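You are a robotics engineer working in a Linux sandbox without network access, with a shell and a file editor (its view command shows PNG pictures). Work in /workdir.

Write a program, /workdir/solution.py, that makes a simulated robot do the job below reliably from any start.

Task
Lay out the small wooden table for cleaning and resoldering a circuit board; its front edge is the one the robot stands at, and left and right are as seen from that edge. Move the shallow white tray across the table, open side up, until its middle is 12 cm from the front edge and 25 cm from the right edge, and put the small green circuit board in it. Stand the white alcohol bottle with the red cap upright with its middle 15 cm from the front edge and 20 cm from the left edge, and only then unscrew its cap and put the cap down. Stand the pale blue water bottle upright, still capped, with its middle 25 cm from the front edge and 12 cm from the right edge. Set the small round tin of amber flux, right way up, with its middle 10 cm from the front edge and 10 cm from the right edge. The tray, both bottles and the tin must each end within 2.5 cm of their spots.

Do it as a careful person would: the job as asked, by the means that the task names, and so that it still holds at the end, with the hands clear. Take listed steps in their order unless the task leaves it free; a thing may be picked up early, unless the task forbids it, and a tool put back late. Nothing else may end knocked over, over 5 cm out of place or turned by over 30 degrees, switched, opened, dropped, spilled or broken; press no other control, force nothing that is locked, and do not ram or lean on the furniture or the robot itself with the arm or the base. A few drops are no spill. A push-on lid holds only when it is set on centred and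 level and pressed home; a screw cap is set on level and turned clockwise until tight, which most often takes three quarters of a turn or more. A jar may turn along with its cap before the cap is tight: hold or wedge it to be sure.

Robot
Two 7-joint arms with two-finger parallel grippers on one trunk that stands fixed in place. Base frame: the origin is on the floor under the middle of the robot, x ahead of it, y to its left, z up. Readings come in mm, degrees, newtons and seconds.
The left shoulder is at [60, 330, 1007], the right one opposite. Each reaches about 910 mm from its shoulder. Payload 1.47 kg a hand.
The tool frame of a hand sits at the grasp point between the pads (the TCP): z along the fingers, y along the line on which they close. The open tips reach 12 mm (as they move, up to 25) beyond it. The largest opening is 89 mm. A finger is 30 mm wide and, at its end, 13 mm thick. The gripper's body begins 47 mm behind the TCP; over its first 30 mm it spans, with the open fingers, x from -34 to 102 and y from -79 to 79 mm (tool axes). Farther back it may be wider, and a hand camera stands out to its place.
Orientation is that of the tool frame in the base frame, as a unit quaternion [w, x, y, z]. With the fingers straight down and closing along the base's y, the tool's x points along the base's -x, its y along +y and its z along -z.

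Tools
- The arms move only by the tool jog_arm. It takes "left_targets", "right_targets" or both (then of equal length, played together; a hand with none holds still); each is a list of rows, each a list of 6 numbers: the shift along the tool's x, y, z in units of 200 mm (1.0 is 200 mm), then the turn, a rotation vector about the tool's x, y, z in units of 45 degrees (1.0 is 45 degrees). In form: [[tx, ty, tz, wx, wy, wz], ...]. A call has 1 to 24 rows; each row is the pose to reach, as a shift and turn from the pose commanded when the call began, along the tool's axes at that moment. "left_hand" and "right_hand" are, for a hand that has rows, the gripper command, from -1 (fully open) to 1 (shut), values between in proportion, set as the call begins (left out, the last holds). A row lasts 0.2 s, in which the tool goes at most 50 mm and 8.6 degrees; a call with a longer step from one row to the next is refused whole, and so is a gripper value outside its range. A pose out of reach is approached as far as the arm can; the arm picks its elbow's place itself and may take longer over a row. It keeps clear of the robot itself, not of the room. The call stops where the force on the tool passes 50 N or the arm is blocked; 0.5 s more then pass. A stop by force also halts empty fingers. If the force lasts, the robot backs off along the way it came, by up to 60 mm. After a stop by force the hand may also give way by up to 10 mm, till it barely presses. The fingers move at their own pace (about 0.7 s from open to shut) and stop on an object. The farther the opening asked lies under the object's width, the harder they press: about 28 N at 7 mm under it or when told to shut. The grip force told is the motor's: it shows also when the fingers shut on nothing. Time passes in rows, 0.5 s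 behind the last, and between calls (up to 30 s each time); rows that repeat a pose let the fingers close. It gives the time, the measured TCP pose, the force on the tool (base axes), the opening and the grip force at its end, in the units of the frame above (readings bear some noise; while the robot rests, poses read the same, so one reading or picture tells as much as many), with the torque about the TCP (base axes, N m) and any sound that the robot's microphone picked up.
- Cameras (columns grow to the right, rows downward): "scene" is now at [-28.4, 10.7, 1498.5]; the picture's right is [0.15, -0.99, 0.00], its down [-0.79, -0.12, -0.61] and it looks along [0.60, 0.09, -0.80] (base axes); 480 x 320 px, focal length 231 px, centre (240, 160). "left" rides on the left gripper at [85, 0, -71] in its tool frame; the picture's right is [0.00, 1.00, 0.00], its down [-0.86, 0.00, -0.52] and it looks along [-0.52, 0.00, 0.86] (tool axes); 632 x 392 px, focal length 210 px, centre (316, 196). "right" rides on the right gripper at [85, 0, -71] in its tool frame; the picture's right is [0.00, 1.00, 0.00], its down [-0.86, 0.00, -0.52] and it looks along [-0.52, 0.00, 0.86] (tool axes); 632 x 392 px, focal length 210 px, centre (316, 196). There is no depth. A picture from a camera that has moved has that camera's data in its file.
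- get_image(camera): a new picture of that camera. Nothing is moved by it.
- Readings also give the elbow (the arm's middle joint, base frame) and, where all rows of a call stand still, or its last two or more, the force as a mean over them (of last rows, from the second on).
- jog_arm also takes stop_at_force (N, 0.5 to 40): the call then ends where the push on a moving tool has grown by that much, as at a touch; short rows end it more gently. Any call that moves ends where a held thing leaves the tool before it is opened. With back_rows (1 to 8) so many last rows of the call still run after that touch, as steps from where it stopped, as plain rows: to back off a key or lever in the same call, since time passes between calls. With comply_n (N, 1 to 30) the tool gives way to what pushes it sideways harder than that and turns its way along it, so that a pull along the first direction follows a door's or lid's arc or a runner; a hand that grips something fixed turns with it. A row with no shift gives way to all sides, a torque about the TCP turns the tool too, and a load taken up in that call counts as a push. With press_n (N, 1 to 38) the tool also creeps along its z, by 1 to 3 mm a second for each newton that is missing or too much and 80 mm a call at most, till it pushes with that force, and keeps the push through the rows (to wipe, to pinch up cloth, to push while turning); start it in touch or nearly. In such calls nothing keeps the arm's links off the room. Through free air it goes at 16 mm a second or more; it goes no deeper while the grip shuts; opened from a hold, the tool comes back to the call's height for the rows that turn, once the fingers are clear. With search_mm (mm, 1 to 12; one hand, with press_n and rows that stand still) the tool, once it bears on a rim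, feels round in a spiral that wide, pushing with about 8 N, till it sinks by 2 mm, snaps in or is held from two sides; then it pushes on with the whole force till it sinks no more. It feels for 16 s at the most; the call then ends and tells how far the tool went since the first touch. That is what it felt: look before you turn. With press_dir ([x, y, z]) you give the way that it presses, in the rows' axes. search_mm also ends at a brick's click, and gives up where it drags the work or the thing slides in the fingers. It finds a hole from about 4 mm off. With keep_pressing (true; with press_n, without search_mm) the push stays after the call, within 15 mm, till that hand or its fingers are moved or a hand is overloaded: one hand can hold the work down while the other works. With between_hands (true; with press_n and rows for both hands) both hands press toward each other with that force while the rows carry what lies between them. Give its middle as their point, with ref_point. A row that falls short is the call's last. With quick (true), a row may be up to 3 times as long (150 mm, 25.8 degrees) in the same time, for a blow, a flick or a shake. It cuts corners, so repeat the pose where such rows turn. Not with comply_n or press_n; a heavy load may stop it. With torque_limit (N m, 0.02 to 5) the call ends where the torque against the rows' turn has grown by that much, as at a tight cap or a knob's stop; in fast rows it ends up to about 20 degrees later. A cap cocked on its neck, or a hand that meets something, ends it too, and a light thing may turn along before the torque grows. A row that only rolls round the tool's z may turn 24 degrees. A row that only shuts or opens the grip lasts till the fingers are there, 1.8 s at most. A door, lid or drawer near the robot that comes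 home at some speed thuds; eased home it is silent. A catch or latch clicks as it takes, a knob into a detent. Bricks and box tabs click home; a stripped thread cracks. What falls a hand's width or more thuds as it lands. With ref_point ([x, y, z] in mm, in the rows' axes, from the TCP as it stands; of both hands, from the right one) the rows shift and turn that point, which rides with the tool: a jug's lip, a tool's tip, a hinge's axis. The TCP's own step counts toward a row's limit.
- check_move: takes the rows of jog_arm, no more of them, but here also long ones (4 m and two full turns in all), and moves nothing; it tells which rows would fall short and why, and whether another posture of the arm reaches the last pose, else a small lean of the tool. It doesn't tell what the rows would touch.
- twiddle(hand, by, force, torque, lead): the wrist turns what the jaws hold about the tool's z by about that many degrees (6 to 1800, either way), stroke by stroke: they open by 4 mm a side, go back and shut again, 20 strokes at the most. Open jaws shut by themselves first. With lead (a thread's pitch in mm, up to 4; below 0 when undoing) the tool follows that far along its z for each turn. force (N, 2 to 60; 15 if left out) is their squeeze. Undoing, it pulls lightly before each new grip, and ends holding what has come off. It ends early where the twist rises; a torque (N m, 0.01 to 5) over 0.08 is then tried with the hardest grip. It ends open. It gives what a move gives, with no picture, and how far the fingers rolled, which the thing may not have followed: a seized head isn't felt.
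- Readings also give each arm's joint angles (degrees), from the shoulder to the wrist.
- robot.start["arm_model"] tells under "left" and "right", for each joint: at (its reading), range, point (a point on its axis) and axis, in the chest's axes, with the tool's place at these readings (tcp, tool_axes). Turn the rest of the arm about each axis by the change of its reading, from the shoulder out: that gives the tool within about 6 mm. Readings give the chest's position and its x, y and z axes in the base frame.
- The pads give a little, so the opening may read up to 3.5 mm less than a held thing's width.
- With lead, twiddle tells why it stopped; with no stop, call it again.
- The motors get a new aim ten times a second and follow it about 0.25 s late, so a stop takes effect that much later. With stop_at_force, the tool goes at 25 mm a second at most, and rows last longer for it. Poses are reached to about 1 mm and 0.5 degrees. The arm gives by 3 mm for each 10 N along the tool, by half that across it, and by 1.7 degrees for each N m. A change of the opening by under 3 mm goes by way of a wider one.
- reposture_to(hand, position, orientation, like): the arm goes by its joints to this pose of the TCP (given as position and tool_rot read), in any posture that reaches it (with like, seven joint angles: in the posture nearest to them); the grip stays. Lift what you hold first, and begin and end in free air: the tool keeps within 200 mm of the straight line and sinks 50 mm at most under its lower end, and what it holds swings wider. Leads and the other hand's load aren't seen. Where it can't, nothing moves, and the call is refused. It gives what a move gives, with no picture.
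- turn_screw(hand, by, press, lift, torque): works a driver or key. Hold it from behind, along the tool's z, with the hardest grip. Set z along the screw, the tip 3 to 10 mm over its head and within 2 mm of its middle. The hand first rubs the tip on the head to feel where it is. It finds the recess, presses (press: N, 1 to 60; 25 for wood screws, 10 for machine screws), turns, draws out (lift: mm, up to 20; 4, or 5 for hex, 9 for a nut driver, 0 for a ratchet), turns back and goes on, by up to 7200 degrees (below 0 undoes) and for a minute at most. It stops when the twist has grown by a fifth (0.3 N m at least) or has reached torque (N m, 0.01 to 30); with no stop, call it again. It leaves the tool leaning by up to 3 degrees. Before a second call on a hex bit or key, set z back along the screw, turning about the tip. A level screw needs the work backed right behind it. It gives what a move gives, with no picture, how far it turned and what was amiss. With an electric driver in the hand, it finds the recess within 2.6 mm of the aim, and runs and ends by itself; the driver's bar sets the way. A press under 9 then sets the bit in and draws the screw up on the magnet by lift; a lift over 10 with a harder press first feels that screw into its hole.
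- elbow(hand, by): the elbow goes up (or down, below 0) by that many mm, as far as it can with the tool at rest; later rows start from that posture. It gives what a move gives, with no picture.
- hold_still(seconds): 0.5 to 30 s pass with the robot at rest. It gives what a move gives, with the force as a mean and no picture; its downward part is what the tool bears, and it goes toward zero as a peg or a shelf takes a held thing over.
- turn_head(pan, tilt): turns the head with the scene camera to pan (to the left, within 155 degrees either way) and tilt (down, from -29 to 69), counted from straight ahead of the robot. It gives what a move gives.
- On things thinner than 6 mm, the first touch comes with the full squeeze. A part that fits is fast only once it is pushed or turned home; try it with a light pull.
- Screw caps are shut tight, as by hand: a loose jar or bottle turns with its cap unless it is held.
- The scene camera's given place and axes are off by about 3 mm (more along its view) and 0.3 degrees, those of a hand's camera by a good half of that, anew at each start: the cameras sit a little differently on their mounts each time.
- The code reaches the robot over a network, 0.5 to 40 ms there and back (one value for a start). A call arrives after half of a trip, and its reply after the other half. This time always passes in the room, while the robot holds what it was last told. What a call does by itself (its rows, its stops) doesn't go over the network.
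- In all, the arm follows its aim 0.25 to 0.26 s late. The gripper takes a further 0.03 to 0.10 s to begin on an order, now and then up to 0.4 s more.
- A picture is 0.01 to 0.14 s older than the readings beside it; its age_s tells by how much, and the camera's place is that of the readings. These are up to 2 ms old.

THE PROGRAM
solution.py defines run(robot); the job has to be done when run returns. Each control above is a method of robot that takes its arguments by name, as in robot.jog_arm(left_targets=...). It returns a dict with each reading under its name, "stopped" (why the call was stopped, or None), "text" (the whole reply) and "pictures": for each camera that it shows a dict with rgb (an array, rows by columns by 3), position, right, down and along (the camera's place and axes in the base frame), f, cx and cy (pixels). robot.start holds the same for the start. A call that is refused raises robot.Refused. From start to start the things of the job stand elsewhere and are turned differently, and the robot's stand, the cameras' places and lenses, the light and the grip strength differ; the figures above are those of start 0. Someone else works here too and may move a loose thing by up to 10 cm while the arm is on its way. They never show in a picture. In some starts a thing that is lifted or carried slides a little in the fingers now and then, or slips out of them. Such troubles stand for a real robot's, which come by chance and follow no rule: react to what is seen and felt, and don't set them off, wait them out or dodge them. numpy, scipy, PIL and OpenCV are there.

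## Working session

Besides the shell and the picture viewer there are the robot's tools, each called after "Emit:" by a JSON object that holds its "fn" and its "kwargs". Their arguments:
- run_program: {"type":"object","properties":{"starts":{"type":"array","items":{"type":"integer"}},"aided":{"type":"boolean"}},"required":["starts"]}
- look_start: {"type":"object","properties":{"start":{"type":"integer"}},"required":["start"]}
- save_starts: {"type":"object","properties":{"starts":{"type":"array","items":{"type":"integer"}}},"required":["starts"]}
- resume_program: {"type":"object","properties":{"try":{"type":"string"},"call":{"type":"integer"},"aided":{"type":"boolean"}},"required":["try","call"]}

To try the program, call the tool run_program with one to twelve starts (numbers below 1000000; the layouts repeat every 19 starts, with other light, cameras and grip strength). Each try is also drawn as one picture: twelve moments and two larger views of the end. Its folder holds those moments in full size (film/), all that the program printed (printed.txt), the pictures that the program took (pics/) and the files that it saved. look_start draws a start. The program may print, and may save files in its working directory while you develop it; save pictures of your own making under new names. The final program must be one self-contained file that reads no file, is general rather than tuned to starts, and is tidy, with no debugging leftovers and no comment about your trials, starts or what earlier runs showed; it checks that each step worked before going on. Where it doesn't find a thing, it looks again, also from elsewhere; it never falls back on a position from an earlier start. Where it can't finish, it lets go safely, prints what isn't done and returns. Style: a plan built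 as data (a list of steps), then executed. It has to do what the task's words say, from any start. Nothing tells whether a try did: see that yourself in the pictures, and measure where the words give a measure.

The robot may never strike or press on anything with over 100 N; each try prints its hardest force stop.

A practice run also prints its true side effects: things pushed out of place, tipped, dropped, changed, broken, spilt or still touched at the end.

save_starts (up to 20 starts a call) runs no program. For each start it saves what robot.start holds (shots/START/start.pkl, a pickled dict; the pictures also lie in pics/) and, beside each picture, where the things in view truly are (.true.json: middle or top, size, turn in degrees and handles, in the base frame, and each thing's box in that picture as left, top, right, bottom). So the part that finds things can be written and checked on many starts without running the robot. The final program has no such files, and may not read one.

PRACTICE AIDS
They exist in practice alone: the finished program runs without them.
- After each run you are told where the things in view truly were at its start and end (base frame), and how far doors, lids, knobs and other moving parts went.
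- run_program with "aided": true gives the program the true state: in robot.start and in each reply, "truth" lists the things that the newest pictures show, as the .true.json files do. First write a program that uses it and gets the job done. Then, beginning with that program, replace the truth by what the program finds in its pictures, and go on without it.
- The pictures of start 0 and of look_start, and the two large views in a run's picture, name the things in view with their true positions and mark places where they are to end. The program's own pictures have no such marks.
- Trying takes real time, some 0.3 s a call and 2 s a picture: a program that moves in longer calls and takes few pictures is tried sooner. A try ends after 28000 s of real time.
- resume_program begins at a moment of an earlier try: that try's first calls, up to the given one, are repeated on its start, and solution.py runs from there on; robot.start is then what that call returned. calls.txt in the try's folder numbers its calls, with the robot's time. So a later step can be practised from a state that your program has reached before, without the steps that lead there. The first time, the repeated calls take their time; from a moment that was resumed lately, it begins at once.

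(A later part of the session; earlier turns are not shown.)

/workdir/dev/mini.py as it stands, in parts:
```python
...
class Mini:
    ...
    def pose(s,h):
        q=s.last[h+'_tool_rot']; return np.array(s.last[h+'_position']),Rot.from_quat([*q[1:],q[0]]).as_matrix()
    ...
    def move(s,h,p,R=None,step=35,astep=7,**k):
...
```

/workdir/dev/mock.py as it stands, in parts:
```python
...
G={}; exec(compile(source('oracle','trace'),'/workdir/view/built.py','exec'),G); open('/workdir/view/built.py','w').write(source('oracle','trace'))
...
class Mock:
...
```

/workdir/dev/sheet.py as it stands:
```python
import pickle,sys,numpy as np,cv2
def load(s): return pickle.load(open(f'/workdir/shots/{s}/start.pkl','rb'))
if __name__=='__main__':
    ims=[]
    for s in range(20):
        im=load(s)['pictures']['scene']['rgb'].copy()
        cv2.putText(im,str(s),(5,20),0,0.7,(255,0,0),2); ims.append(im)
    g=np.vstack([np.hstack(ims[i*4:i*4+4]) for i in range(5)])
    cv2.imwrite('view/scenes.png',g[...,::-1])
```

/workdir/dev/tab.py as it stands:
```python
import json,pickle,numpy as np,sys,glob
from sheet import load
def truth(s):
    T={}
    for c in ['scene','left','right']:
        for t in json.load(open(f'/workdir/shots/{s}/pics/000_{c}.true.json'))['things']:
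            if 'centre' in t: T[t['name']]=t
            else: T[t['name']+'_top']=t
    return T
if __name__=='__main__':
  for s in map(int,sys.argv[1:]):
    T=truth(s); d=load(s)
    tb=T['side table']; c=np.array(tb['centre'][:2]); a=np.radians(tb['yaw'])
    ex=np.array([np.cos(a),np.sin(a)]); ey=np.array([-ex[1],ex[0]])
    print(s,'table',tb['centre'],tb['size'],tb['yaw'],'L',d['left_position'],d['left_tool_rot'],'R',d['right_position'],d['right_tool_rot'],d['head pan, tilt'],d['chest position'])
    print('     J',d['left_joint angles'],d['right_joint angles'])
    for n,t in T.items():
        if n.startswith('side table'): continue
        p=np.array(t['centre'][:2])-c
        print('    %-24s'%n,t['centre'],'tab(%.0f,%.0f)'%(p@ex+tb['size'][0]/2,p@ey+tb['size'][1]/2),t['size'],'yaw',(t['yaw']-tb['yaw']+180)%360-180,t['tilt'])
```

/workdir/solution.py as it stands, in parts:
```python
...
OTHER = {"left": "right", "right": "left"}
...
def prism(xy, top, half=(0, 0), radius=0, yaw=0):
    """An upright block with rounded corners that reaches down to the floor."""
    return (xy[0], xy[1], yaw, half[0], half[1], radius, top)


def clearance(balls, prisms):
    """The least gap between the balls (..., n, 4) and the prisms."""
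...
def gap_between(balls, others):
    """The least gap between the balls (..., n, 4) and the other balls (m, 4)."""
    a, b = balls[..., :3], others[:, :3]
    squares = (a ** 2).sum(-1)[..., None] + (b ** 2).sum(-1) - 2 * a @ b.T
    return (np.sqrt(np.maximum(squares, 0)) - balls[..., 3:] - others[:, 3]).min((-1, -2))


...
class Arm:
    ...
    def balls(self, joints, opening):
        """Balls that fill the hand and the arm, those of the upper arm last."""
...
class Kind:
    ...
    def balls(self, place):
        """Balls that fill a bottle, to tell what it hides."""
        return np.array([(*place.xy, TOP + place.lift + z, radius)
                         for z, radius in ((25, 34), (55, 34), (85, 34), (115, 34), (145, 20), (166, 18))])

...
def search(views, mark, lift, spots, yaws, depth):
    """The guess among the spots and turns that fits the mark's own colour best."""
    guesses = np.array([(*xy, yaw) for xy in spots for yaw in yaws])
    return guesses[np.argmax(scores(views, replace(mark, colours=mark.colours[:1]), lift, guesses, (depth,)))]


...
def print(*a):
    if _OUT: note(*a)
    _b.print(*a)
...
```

Emit:
{"fn": "run_program", "kwargs": {"starts": [0,1,2,3,4,5,9,11,12,15,17,18], "aided": true}}

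```text
start 0: the program ran to its end; ended at 386 s after 282 calls; force stops 0; side effects: none; picture: runs/031_start0/film.png
truly, at the start (base frame, mm): parts tray middle [551.0, 25.0, 768.0], turned -45.0 degrees; side table top [629.0, -177.0, 760.0], turned -45.0 degrees; bare logic board middle [466.0, -37.0, 761.0], turned -132.0 degrees; alcohol bottle middle [424.0, 212.0, 846.0], turned -45.0 degrees; side table middle [658.0, 50.0, 380.0], turned -45.0 degrees; distilled water bottle middle [819.0, -31.0, 846.0], turned 63.0 degrees; flux tin middle [407.0, -3.0, 767.0], turned 176.0 degrees; lid middle [424.0, 212.0, 927.0], turned -45.0 degrees
truly, at the end (base frame, mm): parts tray middle [594.0, -115.0, 768.0], turned -46.0 degrees; side table top [629.0, -177.0, 760.0], turned -45.0 degrees; bare logic board middle [596.0, -116.0, 765.0], turned -46.0 degrees; alcohol bottle middle [443.0, 48.0, 846.0], turned -59.0 degrees; side table middle [658.0, 50.0, 380.0], turned -45.0 degrees; distilled water bottle middle [777.0, -116.0, 846.0], turned 78.0 degrees; flux tin middle [685.0, -232.0, 767.0], turned -93.0 degrees
set the tray on its spot: the tray is not where it was
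put the board in the tray: the board is not where it was
set the water bottle on its spot: the water bottle is not where it was
set the water bottle on its spot: there is no free way for the water bottle
set the water bottle on its spot: there is no free way for the water bottle
the table is laid out

start 1: the program ran to its end; ended at 327 s after 243 calls; force stops 0; side effects: none; picture: runs/031_start1/film.png
truly, at the start (base frame, mm): parts tray middle [689.0, 116.0, 768.0], turned -45.0 degrees; side table top [665.0, -212.0, 760.0], turned -45.0 degrees; bare logic board middle [503.0, -119.0, 761.0], turned 28.0 degrees; alcohol bottle middle [521.0, 72.0, 846.0], turned 113.0 degrees; side table middle [693.0, 14.0, 380.0], turned -45.0 degrees; distilled water bottle middle [865.0, -190.0, 846.0], turned -21.0 degrees; flux tin middle [326.0, 21.0, 767.0], turned -83.0 degrees; lid middle [521.0, 72.0, 927.0], turned 113.0 degrees
truly, at the end (base frame, mm): parts tray middle [628.0, -148.0, 768.0], turned -45.0 degrees; side table top [665.0, -212.0, 760.0], turned -45.0 degrees; bare logic board middle [624.0, -149.0, 765.0], turned 134.0 degrees; alcohol bottle middle [477.0, 20.0, 846.0], turned 115.0 degrees; side table middle [693.0, 14.0, 380.0], turned -45.0 degrees; distilled water bottle middle [808.0, -141.0, 846.0], turned -19.0 degrees; flux tin middle [720.0, -263.0, 767.0], turned -71.0 degrees
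put the board in the tray: the board is not where it was
put the board in the tray: the right arm was stopped in row 6 (right hand): the held thing left the tool; the commanded pose is now the measured one
set the alcohol bottle on its spot: the alcohol bottle is not where it was
the table is laid out

start 2: the program ran to its end; ended at 610 s after 389 calls; force stops 0; side effects: none; picture: runs/031_start2/film.png
truly, at the start (base frame, mm): parts tray middle [500.0, 52.0, 768.0], turned -45.0 degrees; side table top [629.0, -177.0, 760.0], turned -45.0 degrees; bare logic board middle [416.0, -50.0, 761.0], turned -32.0 degrees; alcohol bottle middle [473.0, 224.0, 846.0], turned 178.0 degrees; side table middle [658.0, 49.0, 380.0], turned -45.0 degrees; distilled water bottle middle [639.0, 185.0, 846.0], turned -38.0 degrees; flux tin middle [379.0, 93.0, 767.0], turned 61.0 degrees; lid middle [473.0, 224.0, 927.0], turned 178.0 degrees; lid middle [639.0, 185.0, 927.0], turned -39.0 degrees
truly, at the end (base frame, mm): parts tray middle [590.0, -110.0, 768.0], turned -45.0 degrees; side table top [629.0, -177.0, 760.0], turned -45.0 degrees; bare logic board middle [589.0, -112.0, 765.0], turned -45.0 degrees; alcohol bottle middle [441.0, 51.0, 846.0], turned 162.0 degrees; side table middle [658.0, 49.0, 380.0], turned -45.0 degrees; distilled water bottle middle [776.0, -112.0, 846.0], turned -69.0 degrees; flux tin middle [379.0, 93.0, 767.0], turned 61.0 degrees; lid middle [474.0, 179.0, 768.0], turned -165.0 degrees; glue tube middle [780.0, 206.0, 770.0], turned 35.0 degrees
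was
set the alcohol bottle on its spot: the alcohol bottle is not where it was
set the water bottle on its spot: the water bottle is not where it was
set the water bottle on its spot: there is no room to take the water bottle
set the water bottle on its spot: there is no free way for the water bottle
set the tin on its spot: the tin is not where it was
set the tin on its spot: the right arm fell short
looking round: the right arm fell short
set the tin on its spot: the right arm fell short
looking round: the right arm fell short
set the tin on its spot: the right arm fell short
looking round: the right arm fell short
set the tin on its spot: the right arm fell short
looking round: the right arm fell short
set the tin on its spot: the right arm fell short
looking round: the right arm fell short
set the tin on its spot: the right arm fell short
looking round: the right arm fell short
set the tin on its spot: the right arm fell short
looking round: the right arm fell short
set the tin on its spot: the right arm fell short
looking round: the right arm fell short
set the tin on its spot: the right arm fell short
looking round: the right arm fell short
looking round: the right arm fell short
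take the hands clear: the right arm fell short
looking round: the right arm fell short
looking round: the right arm fell short
take the hands clear: the right arm fell short
looking round: the right arm fell short
looking round: the right arm fell short
take the hands clear: the right arm fell short
looking round: the right arm fell short
looking round: the right arm fell short
take the hands clear: the right arm fell short
looking round: the right arm fell short
looking round: the right arm fell short
take the hands clear: the right arm fell short
looking round: the right arm fell short
looking round: the right arm fell short
take the hands clear: the right arm fell short
looking round: the right arm fell short
looking round: the right arm fell short
take the hands clear: the right arm fell short
looking round: the right arm fell short
looking round: the right arm fell short
take the hands clear: the right arm fell short
looking round: the right arm fell short
looking round: the right arm fell short
take the hands clear: the right arm fell short
looking round: the right arm fell short
looking round: the right arm fell short
take the hands clear: the right arm fell short
looking round: the right arm fell short
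not done: set the tin on its spot
not done: take the hands clear

start 3: the program ran to its end; ended at 330 s after 250 calls; force stops 0; side effects: none; picture: runs/031_start3/film.png
truly, at the start (base frame, mm): parts tray middle [506.0, 92.0, 768.0], turned -45.0 degrees; side table top [665.0, -141.0, 760.0], turned -45.0 degrees; bare logic board middle [421.0, 30.0, 761.0], turned 137.0 degrees; alcohol bottle middle [469.0, 211.0, 846.0], turned -133.0 degrees; side table middle [693.0, 85.0, 380.0], turned -45.0 degrees; distilled water bottle middle [776.0, -43.0, 846.0], turned -130.0 degrees; flux tin middle [375.0, 132.0, 767.0], turned -70.0 degrees; lid middle [469.0, 211.0, 927.0], turned -133.0 degrees
truly, at the end (base frame, mm): parts tray middle [628.0, -75.0, 768.0], turned -46.0 degrees; side table top [665.0, -141.0, 760.0], turned -45.0 degrees; bare logic board middle [627.0, -77.0, 765.0], turned 133.0 degrees; alcohol bottle middle [484.0, 92.0, 846.0], turned -148.0 degrees; side table middle [693.0, 85.0, 380.0], turned -45.0 degrees; distilled water bottle middle [812.0, -72.0, 846.0], turned -130.0 degrees; flux tin middle [721.0, -193.0, 767.0], turned -86.0 degrees
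set the tray on its spot: the tray is not where it was
put the board in the tray: the board is not where it was
set the alcohol bottle on its spot: the alcohol bottle is not where it was
set the water bottle on its spot: the water bottle is not where it was
set the tin on its spot: the tin is not where it was
the table is laid out

start 4: the program ran to its end; ended at 368 s after 264 calls; force stops 0; side effects: none; picture: runs/031_start4/film.png
truly, at the start (base frame, mm): parts tray middle [656.0, 70.0, 768.0], turned -45.0 degrees; side table top [665.0, -212.0, 760.0], turned -45.0 degrees; bare logic board middle [490.0, -91.0, 761.0], turned 39.0 degrees; alcohol bottle middle [515.0, 164.0, 846.0], turned 87.0 degrees; side table middle [693.0, 14.0, 380.0], turned -45.0 degrees; distilled water bottle middle [902.0, -118.0, 846.0], turned -24.0 degrees; flux tin middle [416.0, 66.0, 767.0], turned 56.0 degrees; lid middle [515.0, 164.0, 927.0], turned 87.0 degrees
truly, at the end (base frame, mm): parts tray middle [631.0, -150.0, 768.0], turned -45.0 degrees; side table top [665.0, -212.0, 760.0], turned -45.0 degrees; bare logic board middle [628.0, -152.0, 765.0], turned 135.0 degrees; alcohol bottle middle [484.0, 20.0, 846.0], turned 65.0 degrees; side table middle [693.0, 14.0, 380.0], turned -45.0 degrees; distilled water bottle middle [814.0, -144.0, 846.0], turned -24.0 degrees; flux tin middle [723.0, -266.0, 767.0], turned 85.0 degrees
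set the tray on its spot: the tray is not where it was
put the board in the tray: the board is not where it was
set the alcohol bottle on its spot: the left arm was stopped in row 11 (left hand): the held thing left the tool; the commanded pose is now the measured one
set the tin on its spot: the tin is not where it was
set the tin on its spot: there is no free way for the tin
the table is laid out

start 5: the program ran to its end; ended at 337 s after 251 calls; force stops 0; side effects: none; picture: runs/031_start5/film.png
truly, at the start (base frame, mm): parts tray middle [520.0, 11.0, 768.0], turned -45.0 degrees; side table top [629.0, -177.0, 760.0], turned -45.0 degrees; bare logic board middle [482.0, -80.0, 761.0], turned -158.0 degrees; alcohol bottle middle [562.0, 229.0, 846.0], turned -161.0 degrees; side table middle [658.0, 50.0, 380.0], turned -45.0 degrees; distilled water bottle middle [749.0, 70.0, 846.0], turned -44.0 degrees; flux tin middle [425.0, 196.0, 767.0], turned 49.0 degrees; lid middle [562.0, 229.0, 927.0], turned -161.0 degrees; lid middle [749.0, 70.0, 927.0], turned -44.0 degrees
truly, at the end (base frame, mm): parts tray middle [600.0, -108.0, 768.0], turned -45.0 degrees; side table top [629.0, -177.0, 760.0], turned -45.0 degrees; bare logic board middle [599.0, -110.0, 765.0], turned 135.0 degrees; alcohol bottle middle [443.0, 48.0, 846.0], turned -171.0 degrees; side table middle [658.0, 50.0, 380.0], turned -45.0 degrees; distilled water bottle middle [780.0, -113.0, 846.0], turned -73.0 degrees; flux tin middle [689.0, -231.0, 767.0], turned 0.0 degrees
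set the tray on its spot: the tray is not where it was
set the alcohol bottle on its spot: the alcohol bottle is not where it was
set the alcohol bottle on its spot: the left arm was stopped in row 14 (left hand): the held thing left the tool; the commanded pose is now the measured one
set the water bottle on its spot: the water bottle is not where it was
the table is laid out

start 9: the program ran to its end; ended at 389 s after 259 calls; force stops 0; side effects: none; picture: runs/031_start9/film.png
truly, at the start (base frame, mm): parts tray middle [471.0, 75.0, 768.0], turned -45.0 degrees; side table top [629.0, -106.0, 760.0], turned -45.0 degrees; bare logic board middle [394.0, 25.0, 761.0], turned -152.0 degrees; alcohol bottle middle [523.0, 319.0, 846.0], turned -136.0 degrees; side table middle [658.0, 120.0, 380.0], turned -45.0 degrees; distilled water bottle middle [789.0, 144.0, 846.0], turned -19.0 degrees; flux tin middle [431.0, 218.0, 767.0], turned -46.0 degrees; lid middle [523.0, 319.0, 927.0], turned -136.0 degrees
truly, at the end (base frame, mm): parts tray middle [593.0, -42.0, 768.0], turned -45.0 degrees; side table top [629.0, -106.0, 760.0], turned -45.0 degrees; bare logic board middle [594.0, -44.0, 765.0], turned -134.0 degrees; alcohol bottle middle [447.0, 121.0, 846.0], turned -167.0 degrees; side table middle [658.0, 120.0, 380.0], turned -45.0 degrees; distilled water bottle middle [777.0, -43.0, 846.0], turned -79.0 degrees; flux tin middle [685.0, -163.0, 767.0], turned 44.0 degrees
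set the tray on its spot: the tray is not where it was
put the board in the tray: the board is not where it was
set the alcohol bottle on its spot: the alcohol bottle is not where it was
set the water bottle on its spot: the water bottle is not where it was
set the tin on its spot: the tin is not where it was
set the tin on its spot: there is no room to take the tin
the table is laid out

start 11: the program ran to its end; ended at 348 s after 253 calls; force stops 0; side effects: none; picture: runs/031_start11/film.png
truly, at the start (base frame, mm): parts tray middle [575.0, -19.0, 768.0], turned -45.0 degrees; side table top [629.0, -177.0, 760.0], turned -45.0 degrees; bare logic board middle [488.0, -73.0, 761.0], turned 83.0 degrees; alcohol bottle middle [610.0, 147.0, 846.0], turned -42.0 degrees; side table middle [658.0, 50.0, 380.0], turned -45.0 degrees; distilled water bottle middle [890.0, -45.0, 846.0], turned 151.0 degrees; flux tin middle [358.0, 79.0, 767.0], turned -137.0 degrees; lid middle [610.0, 147.0, 927.0], turned -42.0 degrees
truly, at the end (base frame, mm): parts tray middle [592.0, -112.0, 768.0], turned -45.0 degrees; side table top [629.0, -177.0, 760.0], turned -45.0 degrees; bare logic board middle [590.0, -113.0, 765.0], turned 134.0 degrees; alcohol bottle middle [446.0, 50.0, 846.0], turned -58.0 degrees; side table middle [658.0, 50.0, 380.0], turned -45.0 degrees; distilled water bottle middle [776.0, -114.0, 846.0], turned 151.0 degrees; flux tin middle [685.0, -231.0, 767.0], turned -159.0 degrees
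put the board in the tray: the board is not where it was
set the alcohol bottle on its spot: the alcohol bottle is not where it was
set the water bottle on its spot: the water bottle is not where it was
set the tin on its spot: the tin is not where it was
set the tin on its spot: the right arm was stopped in row 7 (right hand): the held thing left the tool; the commanded pose is now the measured one
the table is laid out

start 12: the program ran to its end; ended at 377 s after 265 calls; force stops 0; side effects: none; picture: runs/031_start12/film.png
truly, at the start (base frame, mm): parts tray middle [580.0, 91.0, 768.0], turned -45.0 degrees; side table top [629.0, -177.0, 760.0], turned -45.0 degrees; bare logic board middle [497.0, 39.0, 761.0], turned 50.0 degrees; alcohol bottle middle [437.0, 215.0, 846.0], turned 148.0 degrees; side table middle [658.0, 50.0, 380.0], turned -45.0 degrees; distilled water bottle middle [656.0, 180.0, 846.0], turned -77.0 degrees; flux tin middle [341.0, 92.0, 767.0], turned 115.0 degrees; lid middle [437.0, 215.0, 927.0], turned 148.0 degrees; lid middle [656.0, 180.0, 927.0], turned -77.0 degrees
truly, at the end (base frame, mm): parts tray middle [596.0, -113.0, 768.0], turned -45.0 degrees; side table top [629.0, -177.0, 760.0], turned -45.0 degrees; bare logic board middle [597.0, -112.0, 765.0], turned 134.0 degrees; alcohol bottle middle [443.0, 50.0, 846.0], turned 133.0 degrees; side table middle [658.0, 50.0, 380.0], turned -45.0 degrees; distilled water bottle middle [781.0, -111.0, 846.0], turned -107.0 degrees; flux tin middle [687.0, -233.0, 767.0], turned 96.0 degrees
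set the tray on its spot: the tray is not where it was
put the board in the tray: the board is not where it was
put the board in the tray: the board is not where it was
set the alcohol bottle on its spot: the alcohol bottle is not where it was
set the water bottle on its spot: the water bottle is not where it was
set the tin on its spot: the tin is not where it was
the table is laid out

start 15: the program ran to its end; ended at 354 s after 246 calls; force stops 0; side effects: none; picture: runs/031_start15/film.png
truly, at the start (base frame, mm): parts tray middle [623.0, -385.0, 768.0], turned -90.0 degrees; side table top [320.0, -570.0, 760.0], turned -90.0 degrees; bare logic board middle [306.0, -394.0, 761.0], turned 12.0 degrees; alcohol bottle middle [529.0, -258.0, 846.0], turned -167.0 degrees; side table middle [500.0, -430.0, 380.0], turned -90.0 degrees; distilled water bottle middle [593.0, -708.0, 846.0], turned 22.0 degrees; flux tin middle [517.0, -176.0, 767.0], turned -100.0 degrees; lid middle [529.0, -258.0, 927.0], turned -167.0 degrees; lid middle [593.0, -708.0, 927.0], turned 22.0 degrees
truly, at the end (base frame, mm): parts tray middle [338.0, -502.0, 768.0], turned -90.0 degrees; side table top [320.0, -570.0, 760.0], turned -90.0 degrees; bare logic board middle [331.0, -504.0, 765.0], turned 89.0 degrees; alcohol bottle middle [352.0, -280.0, 846.0], turned 177.0 degrees; side table middle [500.0, -430.0, 380.0], turned -90.0 degrees; distilled water bottle middle [467.0, -630.0, 846.0], turned -8.0 degrees; flux tin middle [320.0, -652.0, 767.0], turned -159.0 degrees; lid middle [467.0, -630.0, 927.0], turned -8.0 degrees
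set the tray on its spot: the tray is not where it was
put the board in the tray: the right arm was stopped in row 6 (right hand): the held thing left the tool; the commanded pose is now the measured one
set the alcohol bottle on its spot: the alcohol bottle is not where it was
set the water bottle on its spot: the water bottle is not where it was
the table is laid out

start 17: the program ran to its end; ended at 322 s after 244 calls; force stops 0; side effects: none; picture: runs/031_start17/film.png
truly, at the start (base frame, mm): parts tray middle [605.0, -72.0, 768.0], turned -45.0 degrees; side table top [665.0, -212.0, 760.0], turned -45.0 degrees; bare logic board middle [512.0, -130.0, 761.0], turned -45.0 degrees; alcohol bottle middle [526.0, 111.0, 846.0], turned -45.0 degrees; side table middle [693.0, 14.0, 380.0], turned -45.0 degrees; distilled water bottle middle [891.0, -70.0, 846.0], turned -57.0 degrees; flux tin middle [409.0, 52.0, 767.0], turned -135.0 degrees; lid middle [526.0, 111.0, 927.0], turned -45.0 degrees
truly, at the end (base frame, mm): parts tray middle [633.0, -146.0, 768.0], turned -45.0 degrees; side table top [665.0, -212.0, 760.0], turned -45.0 degrees; bare logic board middle [632.0, -148.0, 765.0], turned -46.0 degrees; alcohol bottle middle [484.0, 20.0, 846.0], turned -45.0 degrees; side table middle [693.0, 14.0, 380.0], turned -45.0 degrees; distilled water bottle middle [812.0, -146.0, 846.0], turned -56.0 degrees; flux tin middle [722.0, -265.0, 767.0], turned -105.0 degrees
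put the board in the tray: the board is not where it was
set the water bottle on its spot: the water bottle is not where it was
set the tin on its spot: the tin is not where it was
set the tin on its spot: the tin slipped out of the fingers
the table is laid out

start 18: the program ran to its end; ended at 314 s after 222 calls; force stops 0; side effects: none; picture: runs/031_start18/film.png
truly, at the start (base frame, mm): parts tray middle [684.0, 193.0, 768.0], turned -45.0 degrees; side table top [665.0, -141.0, 760.0], turned -45.0 degrees; bare logic board middle [605.0, 108.0, 761.0], turned -43.0 degrees; alcohol bottle middle [507.0, 168.0, 846.0], turned 22.0 degrees; side table middle [693.0, 85.0, 380.0], turned -45.0 degrees; distilled water bottle middle [846.0, 19.0, 846.0], turned 180.0 degrees; flux tin middle [312.0, 107.0, 767.0], turned 92.0 degrees; lid middle [507.0, 168.0, 927.0], turned 22.0 degrees
truly, at the end (base frame, mm): parts tray middle [628.0, -75.0, 768.0], turned -45.0 degrees; side table top [665.0, -141.0, 760.0], turned -45.0 degrees; bare logic board middle [626.0, -73.0, 765.0], turned -136.0 degrees; alcohol bottle middle [480.0, 93.0, 846.0], turned 8.0 degrees; side table middle [693.0, 85.0, 380.0], turned -45.0 degrees; distilled water bottle middle [812.0, -78.0, 846.0], turned 165.0 degrees; flux tin middle [722.0, -195.0, 767.0], turned 48.0 degrees
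put the board in the tray: the board is not where it was
set the alcohol bottle on its spot: the alcohol bottle is not where it was
the table is laid out
```

```bash
cd /workdir; grep -n "" runs/031_start2/trace.txt | sed -n '/FOOLED tin/,$p' | cut -c1-260 | head -40; grep -n "FOOLED\|TRANSFER\|^[a-z]" runs/031_start2/trace.txt | head -30
```

```text
190:FOOLED tin [ 96.2 112.7] [72.7 61.5]
191:TRANSFER tin right turn45 w50 lean15 shift0 [540.  100.    0.   45.1] cpu 90.4
192:   333.0 reposture L [241.1 414.4 296.1  52.7  45.8] J[34, 7, -22, 117, 9, 9, 20] w54.6 g0.0 F[0.0, 0.3, -0.2] dq=2.3 
193:   335.4 reposture L [-211.6  373.4  399.9   30.3   35.1] J[-50, -43, -1, 131, 32, 78, -69] w54.6 g0.1 F[0.4, -0.2, -0.4] dq=0.2 
194:   338.8 reposture R [ 73.2  48.2 228.8  90.1  15.1] J[55, -11, 3, 130, -4, 47, 15] w67.1 g0.2 F[-0.8, -0.5, 0.0] dq=5.1 
195:   339.5 jog_arm   R [ 73.2  48.2 228.8  90.1  15.1] J[55, -11, 3, 130, -4, 47, 15] w72.5 g0.0 F[-0.3, 0.3, -0.7] {'right_hand': -0.62} 
196:   look#44 lsr | tra [390, 120] d4 e0 | boa [392, 119] d4 e1 | tin [95, 115] d4 e2 | alc [166, 129] d9 e5 | wat [522, 250] d2= e1 | cap [102, 243] d3 | clutter 3 cpu 0.5
197:set the tin on its spot: the tin is not where it was
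198:SURVEY {'tray'} cpu 92.2
199:   342.9 reposture R [296.7 176.5 379.1  77.7  35.1] J[42, -2, -9, 105, -1, 42, 1] w72.5 g0.0 F[-0.5, 1.2, -0.4] dq=9.2 
200:   look#45 slr | tra [389, 121] d4 e0 | boa [391, 119] d3 e0 | tin [98, 113] d5 e1 | alc [166, 129] d9= e5 | wat [521, 252] d3 e2 | cap [102, 243] d3 | clutter 3 cpu 0.4
201:TRANSFER tin right turn315 w50 lean45 shift0 [540.  100.    0.   45.1] cpu 97.7
202:   352.5 reposture R [ 48.9 113.3 229.9   0.3  45. ] J[54, 31, 30, 81, -50, 102, 131] w72.5 g0.1 F[-0.1, -0.1, 0.4] dq=1.4 
203:   353.2 jog_arm   R [ 48.7 113.3 229.9   0.3  45. ] J[54, 31, 30, 81, -50, 102, 131] w72.5 g0.0 F[0.5, -0.8, -0.2] {'right_hand': -0.62} 
204:   look#46 lsr | tra [393, 118] d4 e4 | boa [396, 117] d4 e5 | tin [98, 115] d3 e2 | alc [168, 127] d10 e3 | wat [521, 252] d3= e2 | cap [104, 241] d3 | clutter 3 cpu 0.4
205:   356.2 jog_arm   R [ 50.8 112.8  70.4   0.1  45.2] J[53, 42, 28, 90, -54, 89, 144] w72.5 g0.0 F[-0.5, 0.2, -1.1]  
206:   look#47 sr | tra - | boa - | tin [98, 113] d2 e1 | alc - | wat [521, 252] d3= e2 | cap [105, 242] d2 | clutter 3 cpu 0.4
207:   358.6 jog_arm   R [ 48.9 112.8  72.    0.2  45.1] J[53, 42, 28, 89, -54, 89, 144] w72.5 g0.0 F[0.3, 0.1, -0.5]  right hand out of reach, approached as far as the arm can: row 1 (row 1: the arm would meet the other arm; sho
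208:set the tin on its spot: the right arm fell short
209:SURVEY {'tray'} cpu 100.9
210:   359.4 jog_arm   R [ 48.9 112.8  71.9   0.2  45.1] J[53, 42, 28, 89, -54, 89, 144] w72.5 g0.0 F[0.0, -0.3, -0.3]  right hand out of reach, approached as far as the arm can: row 1 (row 1: the arm would meet the other arm; sho
211:looking round: the right arm fell short
212:   look#48 slr | tra [393, 118] d4= e4 | boa [396, 117] d4= e5 | tin [100, 114] d2 e3 | alc [168, 127] d10= e3 | wat [521, 252] d3= e2 | cap [104, 241] d2 | clutter 3 cpu 0.4
213:SET_ASIDE tray [381.1  90.7] [ 681.6 -230.9] cpu 120.4
214:TRANSFER tray right turn180 w75 lean0 shift0 [350.4 170.4   0.   45.1] cpu 121.3
215:   380.6 jog_arm   R [ 49.  112.8  71.9   0.1  45.2] J[53, 42, 28, 89, -54, 89, 144] w72.5 g0.1 F[-0.1, -0.4, -0.2]  right hand out of reach, approached as far as the arm can: row 1 (row 1: the arm would meet the other arm; sho
216:   381.3 jog_arm   R [ 49.2 113.   70.6   0.1  45.2] J[53, 42, 28, 89, -54, 89, 144] w72.5 g0.1 F[-0.6, -0.6, 0.1] {'stop_at_force': 3} right hand out of reach, approached as far as the arm can: row 1 (row 1: the arm would meet the other arm; sho
217:set the tin on its spot: the right arm fell short
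218:SURVEY {'tray'} cpu 121.4
219:   382.1 jog_arm   R [ 49.2 113.   70.7   0.2  45.1] J[53, 42, 28, 89, -54, 89, 144] w72.5 g0.0 F[-0.1, 0.3, 0.3]  right hand out of reach, approached as far as the arm can: row 1 (row 1: the arm would meet the other arm; sho
220:looking round: the right arm fell short
221:   look#49 slr | tra [393, 118] d4= e4 | boa [396, 117] d4= e5 | tin [97, 113] d2 e1 | alc [168, 127] d10= e3 | wat [521, 252] d3= e2 | cap [104, 241] d2 | clutter 3 cpu 0.4
222:SET_ASIDE tray [378.1  92.7] [ 681.6 -230.9] cpu 146.1
223:TRANSFER tray right turn180 w75 lean0 shift0 [350.4 170.4   0.   45.1] cpu 146.8
224:   408.2 jog_arm   R [ 49.2 113.   70.7   0.2  45.2] J[53, 42, 28, 89, -54, 89, 144] w72.5 g0.0 F[0.5, -0.5, -0.6]  right hand out of reach, approached as far as the arm can: row 1 (row 1: the arm would meet the other arm; sho
225:   408.9 jog_arm   R [ 49.2 113.   70.7   0.2  45.2] J[53, 42, 28, 89, -54, 89, 144] w72.5 g0.2 F[-0.5, -0.4, 0.2] {'stop_at_force': 3} right hand out of reach, approached as far as the arm can: row 1 (row 1: the arm would meet the other arm; sho
226:set the tin on its spot: the right arm fell short
227:SURVEY {'tray'} cpu 146.9
228:   409.7 jog_arm   R [ 49.2 113.   70.7   0.2  45.2] J[53, 42, 28, 89, -54, 89, 144] w72.5 g0.1 F[0.0, 0.4, 0.3]  right hand out of reach, approached as far as the arm can: row 1 (row 1: the arm would meet the other arm; sho
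229:looking round: the right arm fell short
5:TRANSFER tray left turn180 w75 lean15 shift0 [390.  120.    0.   45.1] cpu 19.7
23:FOOLED board [225.4  39.1] [289.4  63.8]
24:TRANSFER board right turn180 w42 lean15 shift0 [390.  118.9   3.  179.9] cpu 27.5
29:put the board in the tray: the board is not where it was
33:TRANSFER board right turn270 w60 lean15 shift0 [391.1 118.7   3.  179.9] cpu 31.5
53:FOOLED alcohol bottle [ 70.3 272. ] [118.1 249.8]
54:TRANSFER alcohol bottle left turn345 w35 lean0 shift0 [200.  150.    0.   45.1] cpu 38.4
59:set the alcohol bottle on its spot: the alcohol bottle is not where it was
64:TRANSFER alcohol bottle left turn345 w35 lean0 shift0 [200.  150.    0.   45.1] cpu 41.9
116:TRANSFER alcohol bottle right turn45 w26 lean0 shift0 [170.  135.    0.   45.1] cpu 55.9
134:FOOLED water bottle [213.  364.3] [153.6 315.9]
135:TRANSFER water bottle right turn90 w35 lean75 shift0 [520.  250.    0.   45.1] cpu 61.9
140:set the water bottle on its spot: the water bottle is not where it was
145:TRANSFER water bottle right turn15 w35 lean75 shift0 [520.  250.    0.   45.1] cpu 66.5
150:set the water bottle on its spot: there is no room to take the water bottle
155:TRANSFER water bottle left turn315 w35 lean75 shift0 [520.  250.    0.   45.1] cpu 70.9
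164:set the water bottle on its spot: there is no free way for the water bottle
170:TRANSFER water bottle left turn0 w35 lean75 shift0 [520.  250.    0.   45.1] cpu 79.9
190:FOOLED tin [ 96.2 112.7] [72.7 61.5]
191:TRANSFER tin right turn45 w50 lean15 shift0 [540.  100.    0.   45.1] cpu 90.4
197:set the tin on its spot: the tin is not where it was
201:TRANSFER tin right turn315 w50 lean45 shift0 [540.  100.    0.   45.1] cpu 97.7
208:set the tin on its spot: the right arm fell short
211:looking round: the right arm fell short
214:TRANSFER tray right turn180 w75 lean0 shift0 [350.4 170.4   0.   45.1] cpu 121.3
217:set the tin on its spot: the right arm fell short
220:looking round: the right arm fell short
223:TRANSFER tray right turn180 w75 lean0 shift0 [350.4 170.4   0.   45.1] cpu 146.8
226:set the tin on its spot: the right arm fell short
229:looking round: the right arm fell short
```

View /workdir/runs/031_start2/film.png

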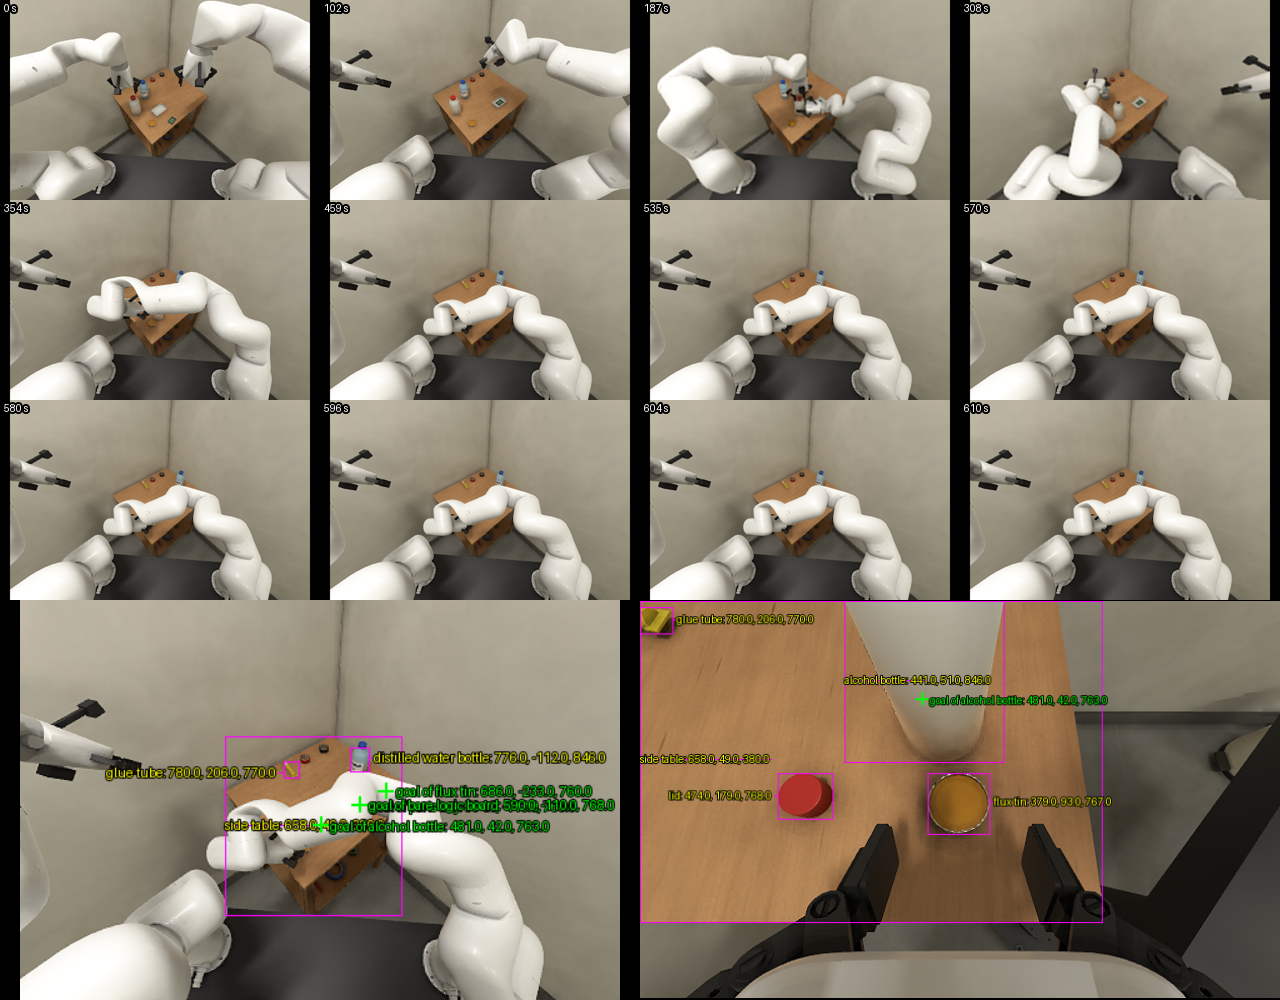

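```bash
cd /workdir; ls runs/031_start2; grep -n "" runs/031_start2/calls.txt | sed -n '255,275p' | cut -c1-400; grep -h "would meet\|out of reach" runs/*/trace.txt | cut -c100-260 | sed 's/^.*\] *//' | sort | uniq -c | sort -rn | head; grep -c "would meet" runs/*/trace.txt | grep -v ":0"; cat dev/mini.py
```

```text
calls.txt
film
film.png
looks.pkl
pics
printed.txt
solution.py
trace.txt
255:255 382.1 s get_image
256:256 382.3 s get_image
257:257 382.7 s get_image
258:258 408.2 s jog_arm
259:259 408.9 s jog_arm
260:260 409.7 s jog_arm
261:261 409.7 s get_image
262:262 409.9 s get_image
263:263 410.3 s get_image
264:264 433.1 s jog_arm
265:265 433.9 s jog_arm
266:266 434.6 s jog_arm
267:267 434.6 s get_image
268:268 434.9 s get_image
269:269 435.2 s get_image
270:270 457.8 s jog_arm
271:271 458.5 s jog_arm
272:272 459.3 s jog_arm
273:273 459.3 s get_image
274:274 459.5 s get_image
275:275 459.9 s get_image
     48 right hand out of reach, approached as far as the arm can: row 1 (row 1: the arm would meet the other arm; sho
      8 {'stop_at_force': 3} right hand out of reach, approached as far as the arm can: row 1 (row 1: the arm would meet the other arm; sho
runs/031_start2/trace.txt:56
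import numpy as np, time, pickle
from scipy.spatial.transform import Rotation as Rot
class Mini:
    def __init__(s,robot): s.r=robot; s.last=robot.start
    def pose(s,h):
        q=s.last[h+'_tool_rot']; return np.array(s.last[h+'_position']),Rot.from_quat([*q[1:],q[0]]).as_matrix()
    def call(s,name,**k):
        r=getattr(s.r,name)(**k)
        if 'left_position' in r: s.last=r
        return r
    def grip(s,h,w,n=1):
        r=s.call('jog_arm',**{h+'_targets':[[0]*6]*n,h+'_hand':float(np.clip(1-2*w/88.9,-1,1))})
        print('grip',h,w,r[h+'_gripper_width'],r[h+'_grasp_force'],r[h+'_force'],r['stopped'])
    def move(s,h,p,R=None,step=35,astep=7,**k):
        p0,R0=s.pose(h); R=R0 if R is None else R; p=np.array(p,float)
        rv=Rot.from_matrix(R0.T@R).as_rotvec(degrees=True)
        n=int(max(1,np.ceil(np.linalg.norm(p-p0)/step),np.ceil(np.linalg.norm(rv)/astep)))
        P=[(p0+(p-p0)*i/n,R0@Rot.from_rotvec(rv*i/n,degrees=True).as_matrix()) for i in range(1,n+1)]
        P.append(P[-1])
        while P:
            c,P=P[:24],P[24:]; a,A=s.pose(h)
            rows=[[*(A.T@(x-a)/200),*(Rot.from_matrix(A.T@X).as_rotvec(degrees=True)/45)] for x,X in c]
            r=s.call('jog_arm',**{h+'_targets':[[float(v) for v in row] for row in rows]},**k)
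            if r['stopped']: break
        a,A=s.pose(h)
        print('move',h,np.round(p),'err',np.round(a-p,1),round(np.degrees(Rot.from_matrix(A.T@R).magnitude()),1),'J',r[h+'_joint angles'],'F',r[h+'_force'],'w',r[h+'_gripper_width'],str(r['stopped'])[:60])
        return r
    def pic(s,c): return s.r.get_image(camera=c)
def ori(az,tilt=0):
    """camera side (tool x) toward azimuth az; fingers lean toward it by tilt"""
    a,t=np.radians([az,tilt]); e=np.array([np.cos(a),np.sin(a),0]); u=np.array([0,0,1.])
    z=e*np.sin(t)-u*np.cos(t); x=e*np.cos(t)+u*np.sin(t)
    return np.c_[x,np.cross(z,x),z]
```

```bash
cd /workdir; grep -n "" runs/031_start2/calls.txt | sed -n '236,253p'; cat > dev/t8.py <<'E'
import sys,re,glob; sys.path.insert(0,'/workdir/dev')
from mock import *
globals().update({k:v for k,v in G.items() if not k.startswith('__') and k not in('print','run')})
m=Mock(2); rows=[]
for f in sorted(glob.glob('/workdir/runs/0[23]*/trace.txt')):
    J={}
    for l in open(f):
        r=re.search(r' ([LR]) \[.*J(\[[^\]]*\])',l)
        if not r: continue
        s='left' if r[1]=='L' else 'right'; J[s]=np.array(eval(r[2]),float)
        if len(J)<2: continue
        b=m.arms[s].balls(J[s],70); o=m.arms[OTHER[s]].balls(J[OTHER[s]],70)
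        sh=m.arms[OTHER[s]].shoulder
        rows.append((clearance(b[:-2],[prism(sh,1075,radius=90)]),gap_between(b,o[-4:]),gap_between(b,o),f.split('/')[-2],s,J[s].tolist(),'meet' in l))
for k in range(3):
    print('---',k); seen=set()
    for r in sorted(rows,key=lambda r:r[k]):
        if r[3] in seen: continue
        seen.add(r[3]); print('%.0f %.0f %.0f'%r[:3],*r[3:])
        if len(seen)>7: break
print(m.arms['left'].points, m.arms['left'].shoulder)
E
OMP_NUM_THREADS=1 python3 dev/t8.py
cat dev/mini.py > solution.py; cat >> solution.py <<'E'

def run(robot):
    m=Mini(robot); p,R=m.pose('right'); print(p, robot.start['right_joint angles'], robot.start['left_joint angles'])
    for name,d in (('fwd',R[:,2]),('back',-R[:,2]),('up',[0,0,1]),('down',[0,0,-1]),('+x',[1,0,0]),('-y',[0,-1,0]),('+y',[0,1,0]),('-x',[-1,0,0])):
        for L in (5,20):
            r=robot.check_move(right_targets=[[*map(float,R.T@np.array(d)*L*i/200),0,0,0] for i in (1,2,3)])
            print(name,L,r['text'][:400].replace('\n',' | '))
E
```

```text
236:236 343.0 s get_image
237:237 343.2 s get_image
238:238 343.5 s get_image
239:239 352.5 s reposture_to
240:240 353.2 s jog_arm
241:241 353.2 s get_image
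242:242 353.6 s get_image
243:243 353.8 s get_image
244:244 356.2 s jog_arm
245:245 356.2 s get_image
246:246 356.5 s get_image
247:247 358.6 s jog_arm
248:248 359.4 s jog_arm
249:249 359.5 s get_image
250:250 359.7 s get_image
251:251 360.1 s get_image
252:252 380.6 s jog_arm
253:253 381.3 s jog_arm
--- 0
33 115 115 031_start2 right [53.0, 42.0, 28.0, 90.0, -54.0, 89.0, 144.0] False
83 156 156 031_start4 right [45.0, 31.0, 28.0, 109.0, -62.0, 73.0, 138.0] False
84 146 146 031_start17 right [44.0, 28.0, 29.0, 112.0, -62.0, 72.0, 138.0] False
97 86 86 031_start3 right [51.0, 19.0, 26.0, 99.0, -56.0, 75.0, 112.0] False
101 50 50 031_start15 left [64.0, 20.0, 2.0, 98.0, -6.0, 33.0, 10.0] False
109 80 80 030_start66 right [109.0, 42.0, -38.0, 121.0, -89.0, 59.0, 159.0] False
126 135 135 031_start11 right [39.0, 15.0, 35.0, 133.0, -78.0, 53.0, 134.0] False
138 274 274 029_start53 left [1.0, 103.0, 73.0, 106.0, -34.0, -21.0, -70.0] False
--- 1
101 50 50 031_start15 left [64.0, 20.0, 2.0, 98.0, -6.0, 33.0, 10.0] False
145 66 66 031_start11 right [38.0, -8.0, 36.0, 130.0, -50.0, 54.0, 103.0] False
83 76 76 031_start2 right [54.0, 31.0, 30.0, 81.0, -50.0, 102.0, 131.0] False
117 77 77 031_start4 right [40.0, 5.0, 36.0, 117.0, -52.0, 71.0, 114.0] False
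117 77 77 030_start66 right [107.0, 44.0, -38.0, 120.0, -91.0, 58.0, 159.0] False
97 86 86 031_start3 right [51.0, 19.0, 26.0, 99.0, -56.0, 75.0, 112.0] False
217 89 49 031_start1 left [27.0, -22.0, 37.0, 133.0, -49.0, 63.0, 33.0] False
218 90 53 031_start17 left [29.0, -21.0, 35.0, 133.0, -49.0, 63.0, 33.0] False
--- 2
290 121 -6 030_start66 right [27.0, 28.0, 25.0, 85.0, -12.0, 70.0, -60.0] False
153 124 -2 031_start17 left [93.0, 7.0, -27.0, 128.0, -90.0, 77.0, 135.0] False
391 262 -1 029_start50 left [33.0, 8.0, 2.0, 110.0, 0.0, 62.0, 60.0] False
282 116 1 031_start9 right [29.0, 31.0, 25.0, 80.0, -13.0, 73.0, -61.0] False
393 264 1 030_start65 left [33.0, 9.0, 2.0, 108.0, 0.0, 63.0, 60.0] False
395 266 1 029_start57 left [38.0, 8.0, -4.0, 110.0, 1.0, 61.0, 58.0] False
158 127 3 031_start1 left [92.0, 6.0, -26.0, 129.0, -90.0, 78.0, 135.0] False
380 202 4 030_start61 right [20.0, 20.0, 20.0, 94.0, -7.0, 67.0, -59.0] False
[[  59.9  330.1 1007. ]
 [  59.9  330.1 1007. ]
 [ -36.2  387.3 1277.8]
 [   9.7  371.1 1297.5]
 [ 337.6  246.1 1310.2]
 [ 337.6  246.1 1310.2]
 [ 408.2  217.9 1213.2]] [  59.9  330.1 1007. ]
```

Emit:
{"fn": "resume_program", "kwargs": {"try": "031_start2", "call": 254, "aided": true}}

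```text
start 2: the program ran to its end; ended at 380 s after 16 calls; force stops 0; side effects: none; picture: runs/032_start2/film.png
truly, at the start (base frame, mm): parts tray middle [500.0, 52.0, 768.0], turned -45.0 degrees; side table top [629.0, -177.0, 760.0], turned -45.0 degrees; bare logic board middle [416.0, -50.0, 761.0], turned -32.0 degrees; alcohol bottle middle [473.0, 224.0, 846.0], turned 178.0 degrees; side table middle [658.0, 49.0, 380.0], turned -45.0 degrees; distilled water bottle middle [639.0, 185.0, 846.0], turned -38.0 degrees; flux tin middle [379.0, 93.0, 767.0], turned 61.0 degrees; lid middle [473.0, 224.0, 927.0], turned 178.0 degrees; lid middle [639.0, 185.0, 927.0], turned -39.0 degrees
truly, at the end (base frame, mm): parts tray middle [590.0, -110.0, 768.0], turned -45.0 degrees; side table top [629.0, -177.0, 760.0], turned -45.0 degrees; bare logic board middle [589.0, -112.0, 765.0], turned -45.0 degrees; alcohol bottle middle [441.0, 51.0, 846.0], turned 163.0 degrees; side table middle [658.0, 49.0, 380.0], turned -45.0 degrees; distilled water bottle middle [776.0, -112.0, 846.0], turned -68.0 degrees; flux tin middle [379.0, 93.0, 767.0], turned 61.0 degrees; lid middle [474.0, 179.0, 768.0], turned -165.0 degrees; glue tube middle [780.0, 206.0, 770.0], turned 35.0 degrees
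[342.2 128.5 787.9] [54.3, 46.8, 26.1, 88.8, -55.1, 85.7, 146.4] [-50.3, -43.3, -0.8, 131.2, 31.9, 78.4, -68.8]
fwd 5 every row is in reach
fwd 20 every row is in reach
back 5 right hand would fall short: row 1, 2, 3 (row 1: the arm would meet the other arm; short by 4.0 mm and 0.0 degrees; no clear posture reaches the last pose from here; it does with the tool turned by [-7.0, 8.0, -11.0] degrees about the base axes)
back 20 right hand would fall short: row 1, 2, 3 (row 1: the arm would meet the other arm; short by 20.0 mm and 0.0 degrees; no clear posture reaches the last pose from here; it does with the tool turned by [2.0, 13.0, -8.0] degrees about the base axes)
up 5 right hand would fall short: row 2, 3 (row 2: the arm would meet the other arm; short by 8.0 mm and 0.0 degrees; no clear posture reaches the last pose from here; it does with the tool turned by [-7.0, 8.0, -11.0] degrees about the base axes)
up 20 right hand would fall short: row 1, 2, 3 (row 1: the arm would meet the other arm; short by 18.0 mm and 0.0 degrees; another posture of the arm reaches the last pose)
down 5 every row is in reach
down 20 every row is in reach
+x 5 every row is in reach
+x 20 every row is in reach
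-y 5 every row is in reach
-y 20 every row is in reach
+y 5 right hand would fall short: row 1, 2, 3 (row 1: the arm would meet the other arm; short by 3.0 mm and 0.0 degrees; no clear posture reaches the last pose from here; it does with the tool turned by [2.0, 13.0, -8.0] degrees about the base axes)
+y 20 right hand would fall short: row 1, 2, 3 (row 1: the arm would meet the other arm; short by 19.0 mm and 0.0 degrees; no clear posture reaches the last pose from here; it does with the tool turned by [11.0, 11.0, 0.0] degrees about the base axes)
-x 5 right hand would fall short: row 1, 2, 3 (row 1: the arm would meet the other arm; short by 4.0 mm and 0.0 degrees; no clear posture reaches the last pose from here; it does with the tool turned by [-7.0, 8.0, -11.0] degrees about the base axes)
-x 20 right hand would fall short: row 1, 2, 3 (row 1: the arm would meet the other arm; short by 20.0 mm and 0.0 degrees; no clear posture reaches the last pose from here; it does with the tool turned by [15.0, -15.0, 21.0] degrees about the base axes)
```

```bash
cd /workdir; cat dev/mini.py > solution.py; cat >> solution.py <<'E'

def run(robot):
    m=Mini(robot); p,R=m.pose('right'); print(p, robot.start['right_joint angles'], robot.start['left_joint angles'])
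    inw=np.array([60,-330,0])-p; inw[2]=0; inw/=np.linalg.norm(inw)
    for name,d in (('fwd',R[:,2]*.3),('back',-R[:,2]*.3),('up',[0,0,1]),('up+in',np.array([0,0,1])+.3*inw),('up+x',[.3,0,1]),('up-y',[0,-.3,1])):
        r=robot.check_move(right_targets=[[*map(float,R.T@np.array(d)*25*i/200),0,0,0] for i in range(1,7)])
        print(name,r['text'][:400].replace('\n',' | '))
    m.move('right',p+[0,0,160],step=30)
E
grep -h "w[46][0-9]\.[0-9] g.*press_n.*_hand" runs/030*/trace.txt | sed 's/.*\] w/w/' | cut -c1-14 | tr '\n' ';'
```

```text
(no output)
```

Emit:
{"fn": "resume_program", "kwargs": {"try": "031_start2", "call": 248, "aided": true}}

```text
start 2: the program ran to its end; ended at 357 s after 7 calls; force stops 0; side effects: none; picture: runs/033_start2/film.png
truly, at the start (base frame, mm): parts tray middle [500.0, 52.0, 768.0], turned -45.0 degrees; side table top [629.0, -177.0, 760.0], turned -45.0 degrees; bare logic board middle [416.0, -50.0, 761.0], turned -32.0 degrees; alcohol bottle middle [473.0, 224.0, 846.0], turned 178.0 degrees; side table middle [658.0, 49.0, 380.0], turned -45.0 degrees; distilled water bottle middle [639.0, 185.0, 846.0], turned -38.0 degrees; flux tin middle [379.0, 93.0, 767.0], turned 61.0 degrees; lid middle [473.0, 224.0, 927.0], turned 178.0 degrees; lid middle [639.0, 185.0, 927.0], turned -39.0 degrees
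truly, at the end (base frame, mm): parts tray middle [590.0, -110.0, 768.0], turned -45.0 degrees; side table top [629.0, -177.0, 760.0], turned -45.0 degrees; bare logic board middle [589.0, -112.0, 765.0], turned -45.0 degrees; alcohol bottle middle [441.0, 51.0, 846.0], turned 163.0 degrees; side table middle [658.0, 49.0, 380.0], turned -45.0 degrees; distilled water bottle middle [776.0, -112.0, 846.0], turned -68.0 degrees; flux tin middle [379.0, 93.0, 767.0], turned 61.0 degrees; lid middle [474.0, 179.0, 768.0], turned -165.0 degrees
[345.6 125.2 831. ] [53.8, 41.8, 26.3, 89.6, -53.0, 87.9, 143.2] [-50.3, -43.3, -0.8, 131.2, 31.9, 78.4, -68.8]
fwd every row is in reach
back right hand would fall short: row 1, 2, 3, 4, 5, 6 (row 1: the arm would meet the other arm; short by 7.0 mm and 0.0 degrees; no clear posture reaches the last pose from here; it does with the tool turned by [2.0, 13.0, -8.0] degrees about the base axes)
up every row is in reach
up+in every row is in reach
up+x every row is in reach
up-y every row is in reach
move right [346. 125. 991.] err [-1.1  0.6 -0.3] 0.1 J [54.0, 31.0, 29.1, 80.7, -49.1, 102.2, 131.0] F [-0.1, 0.4, 0.1] w 72.4 None
```

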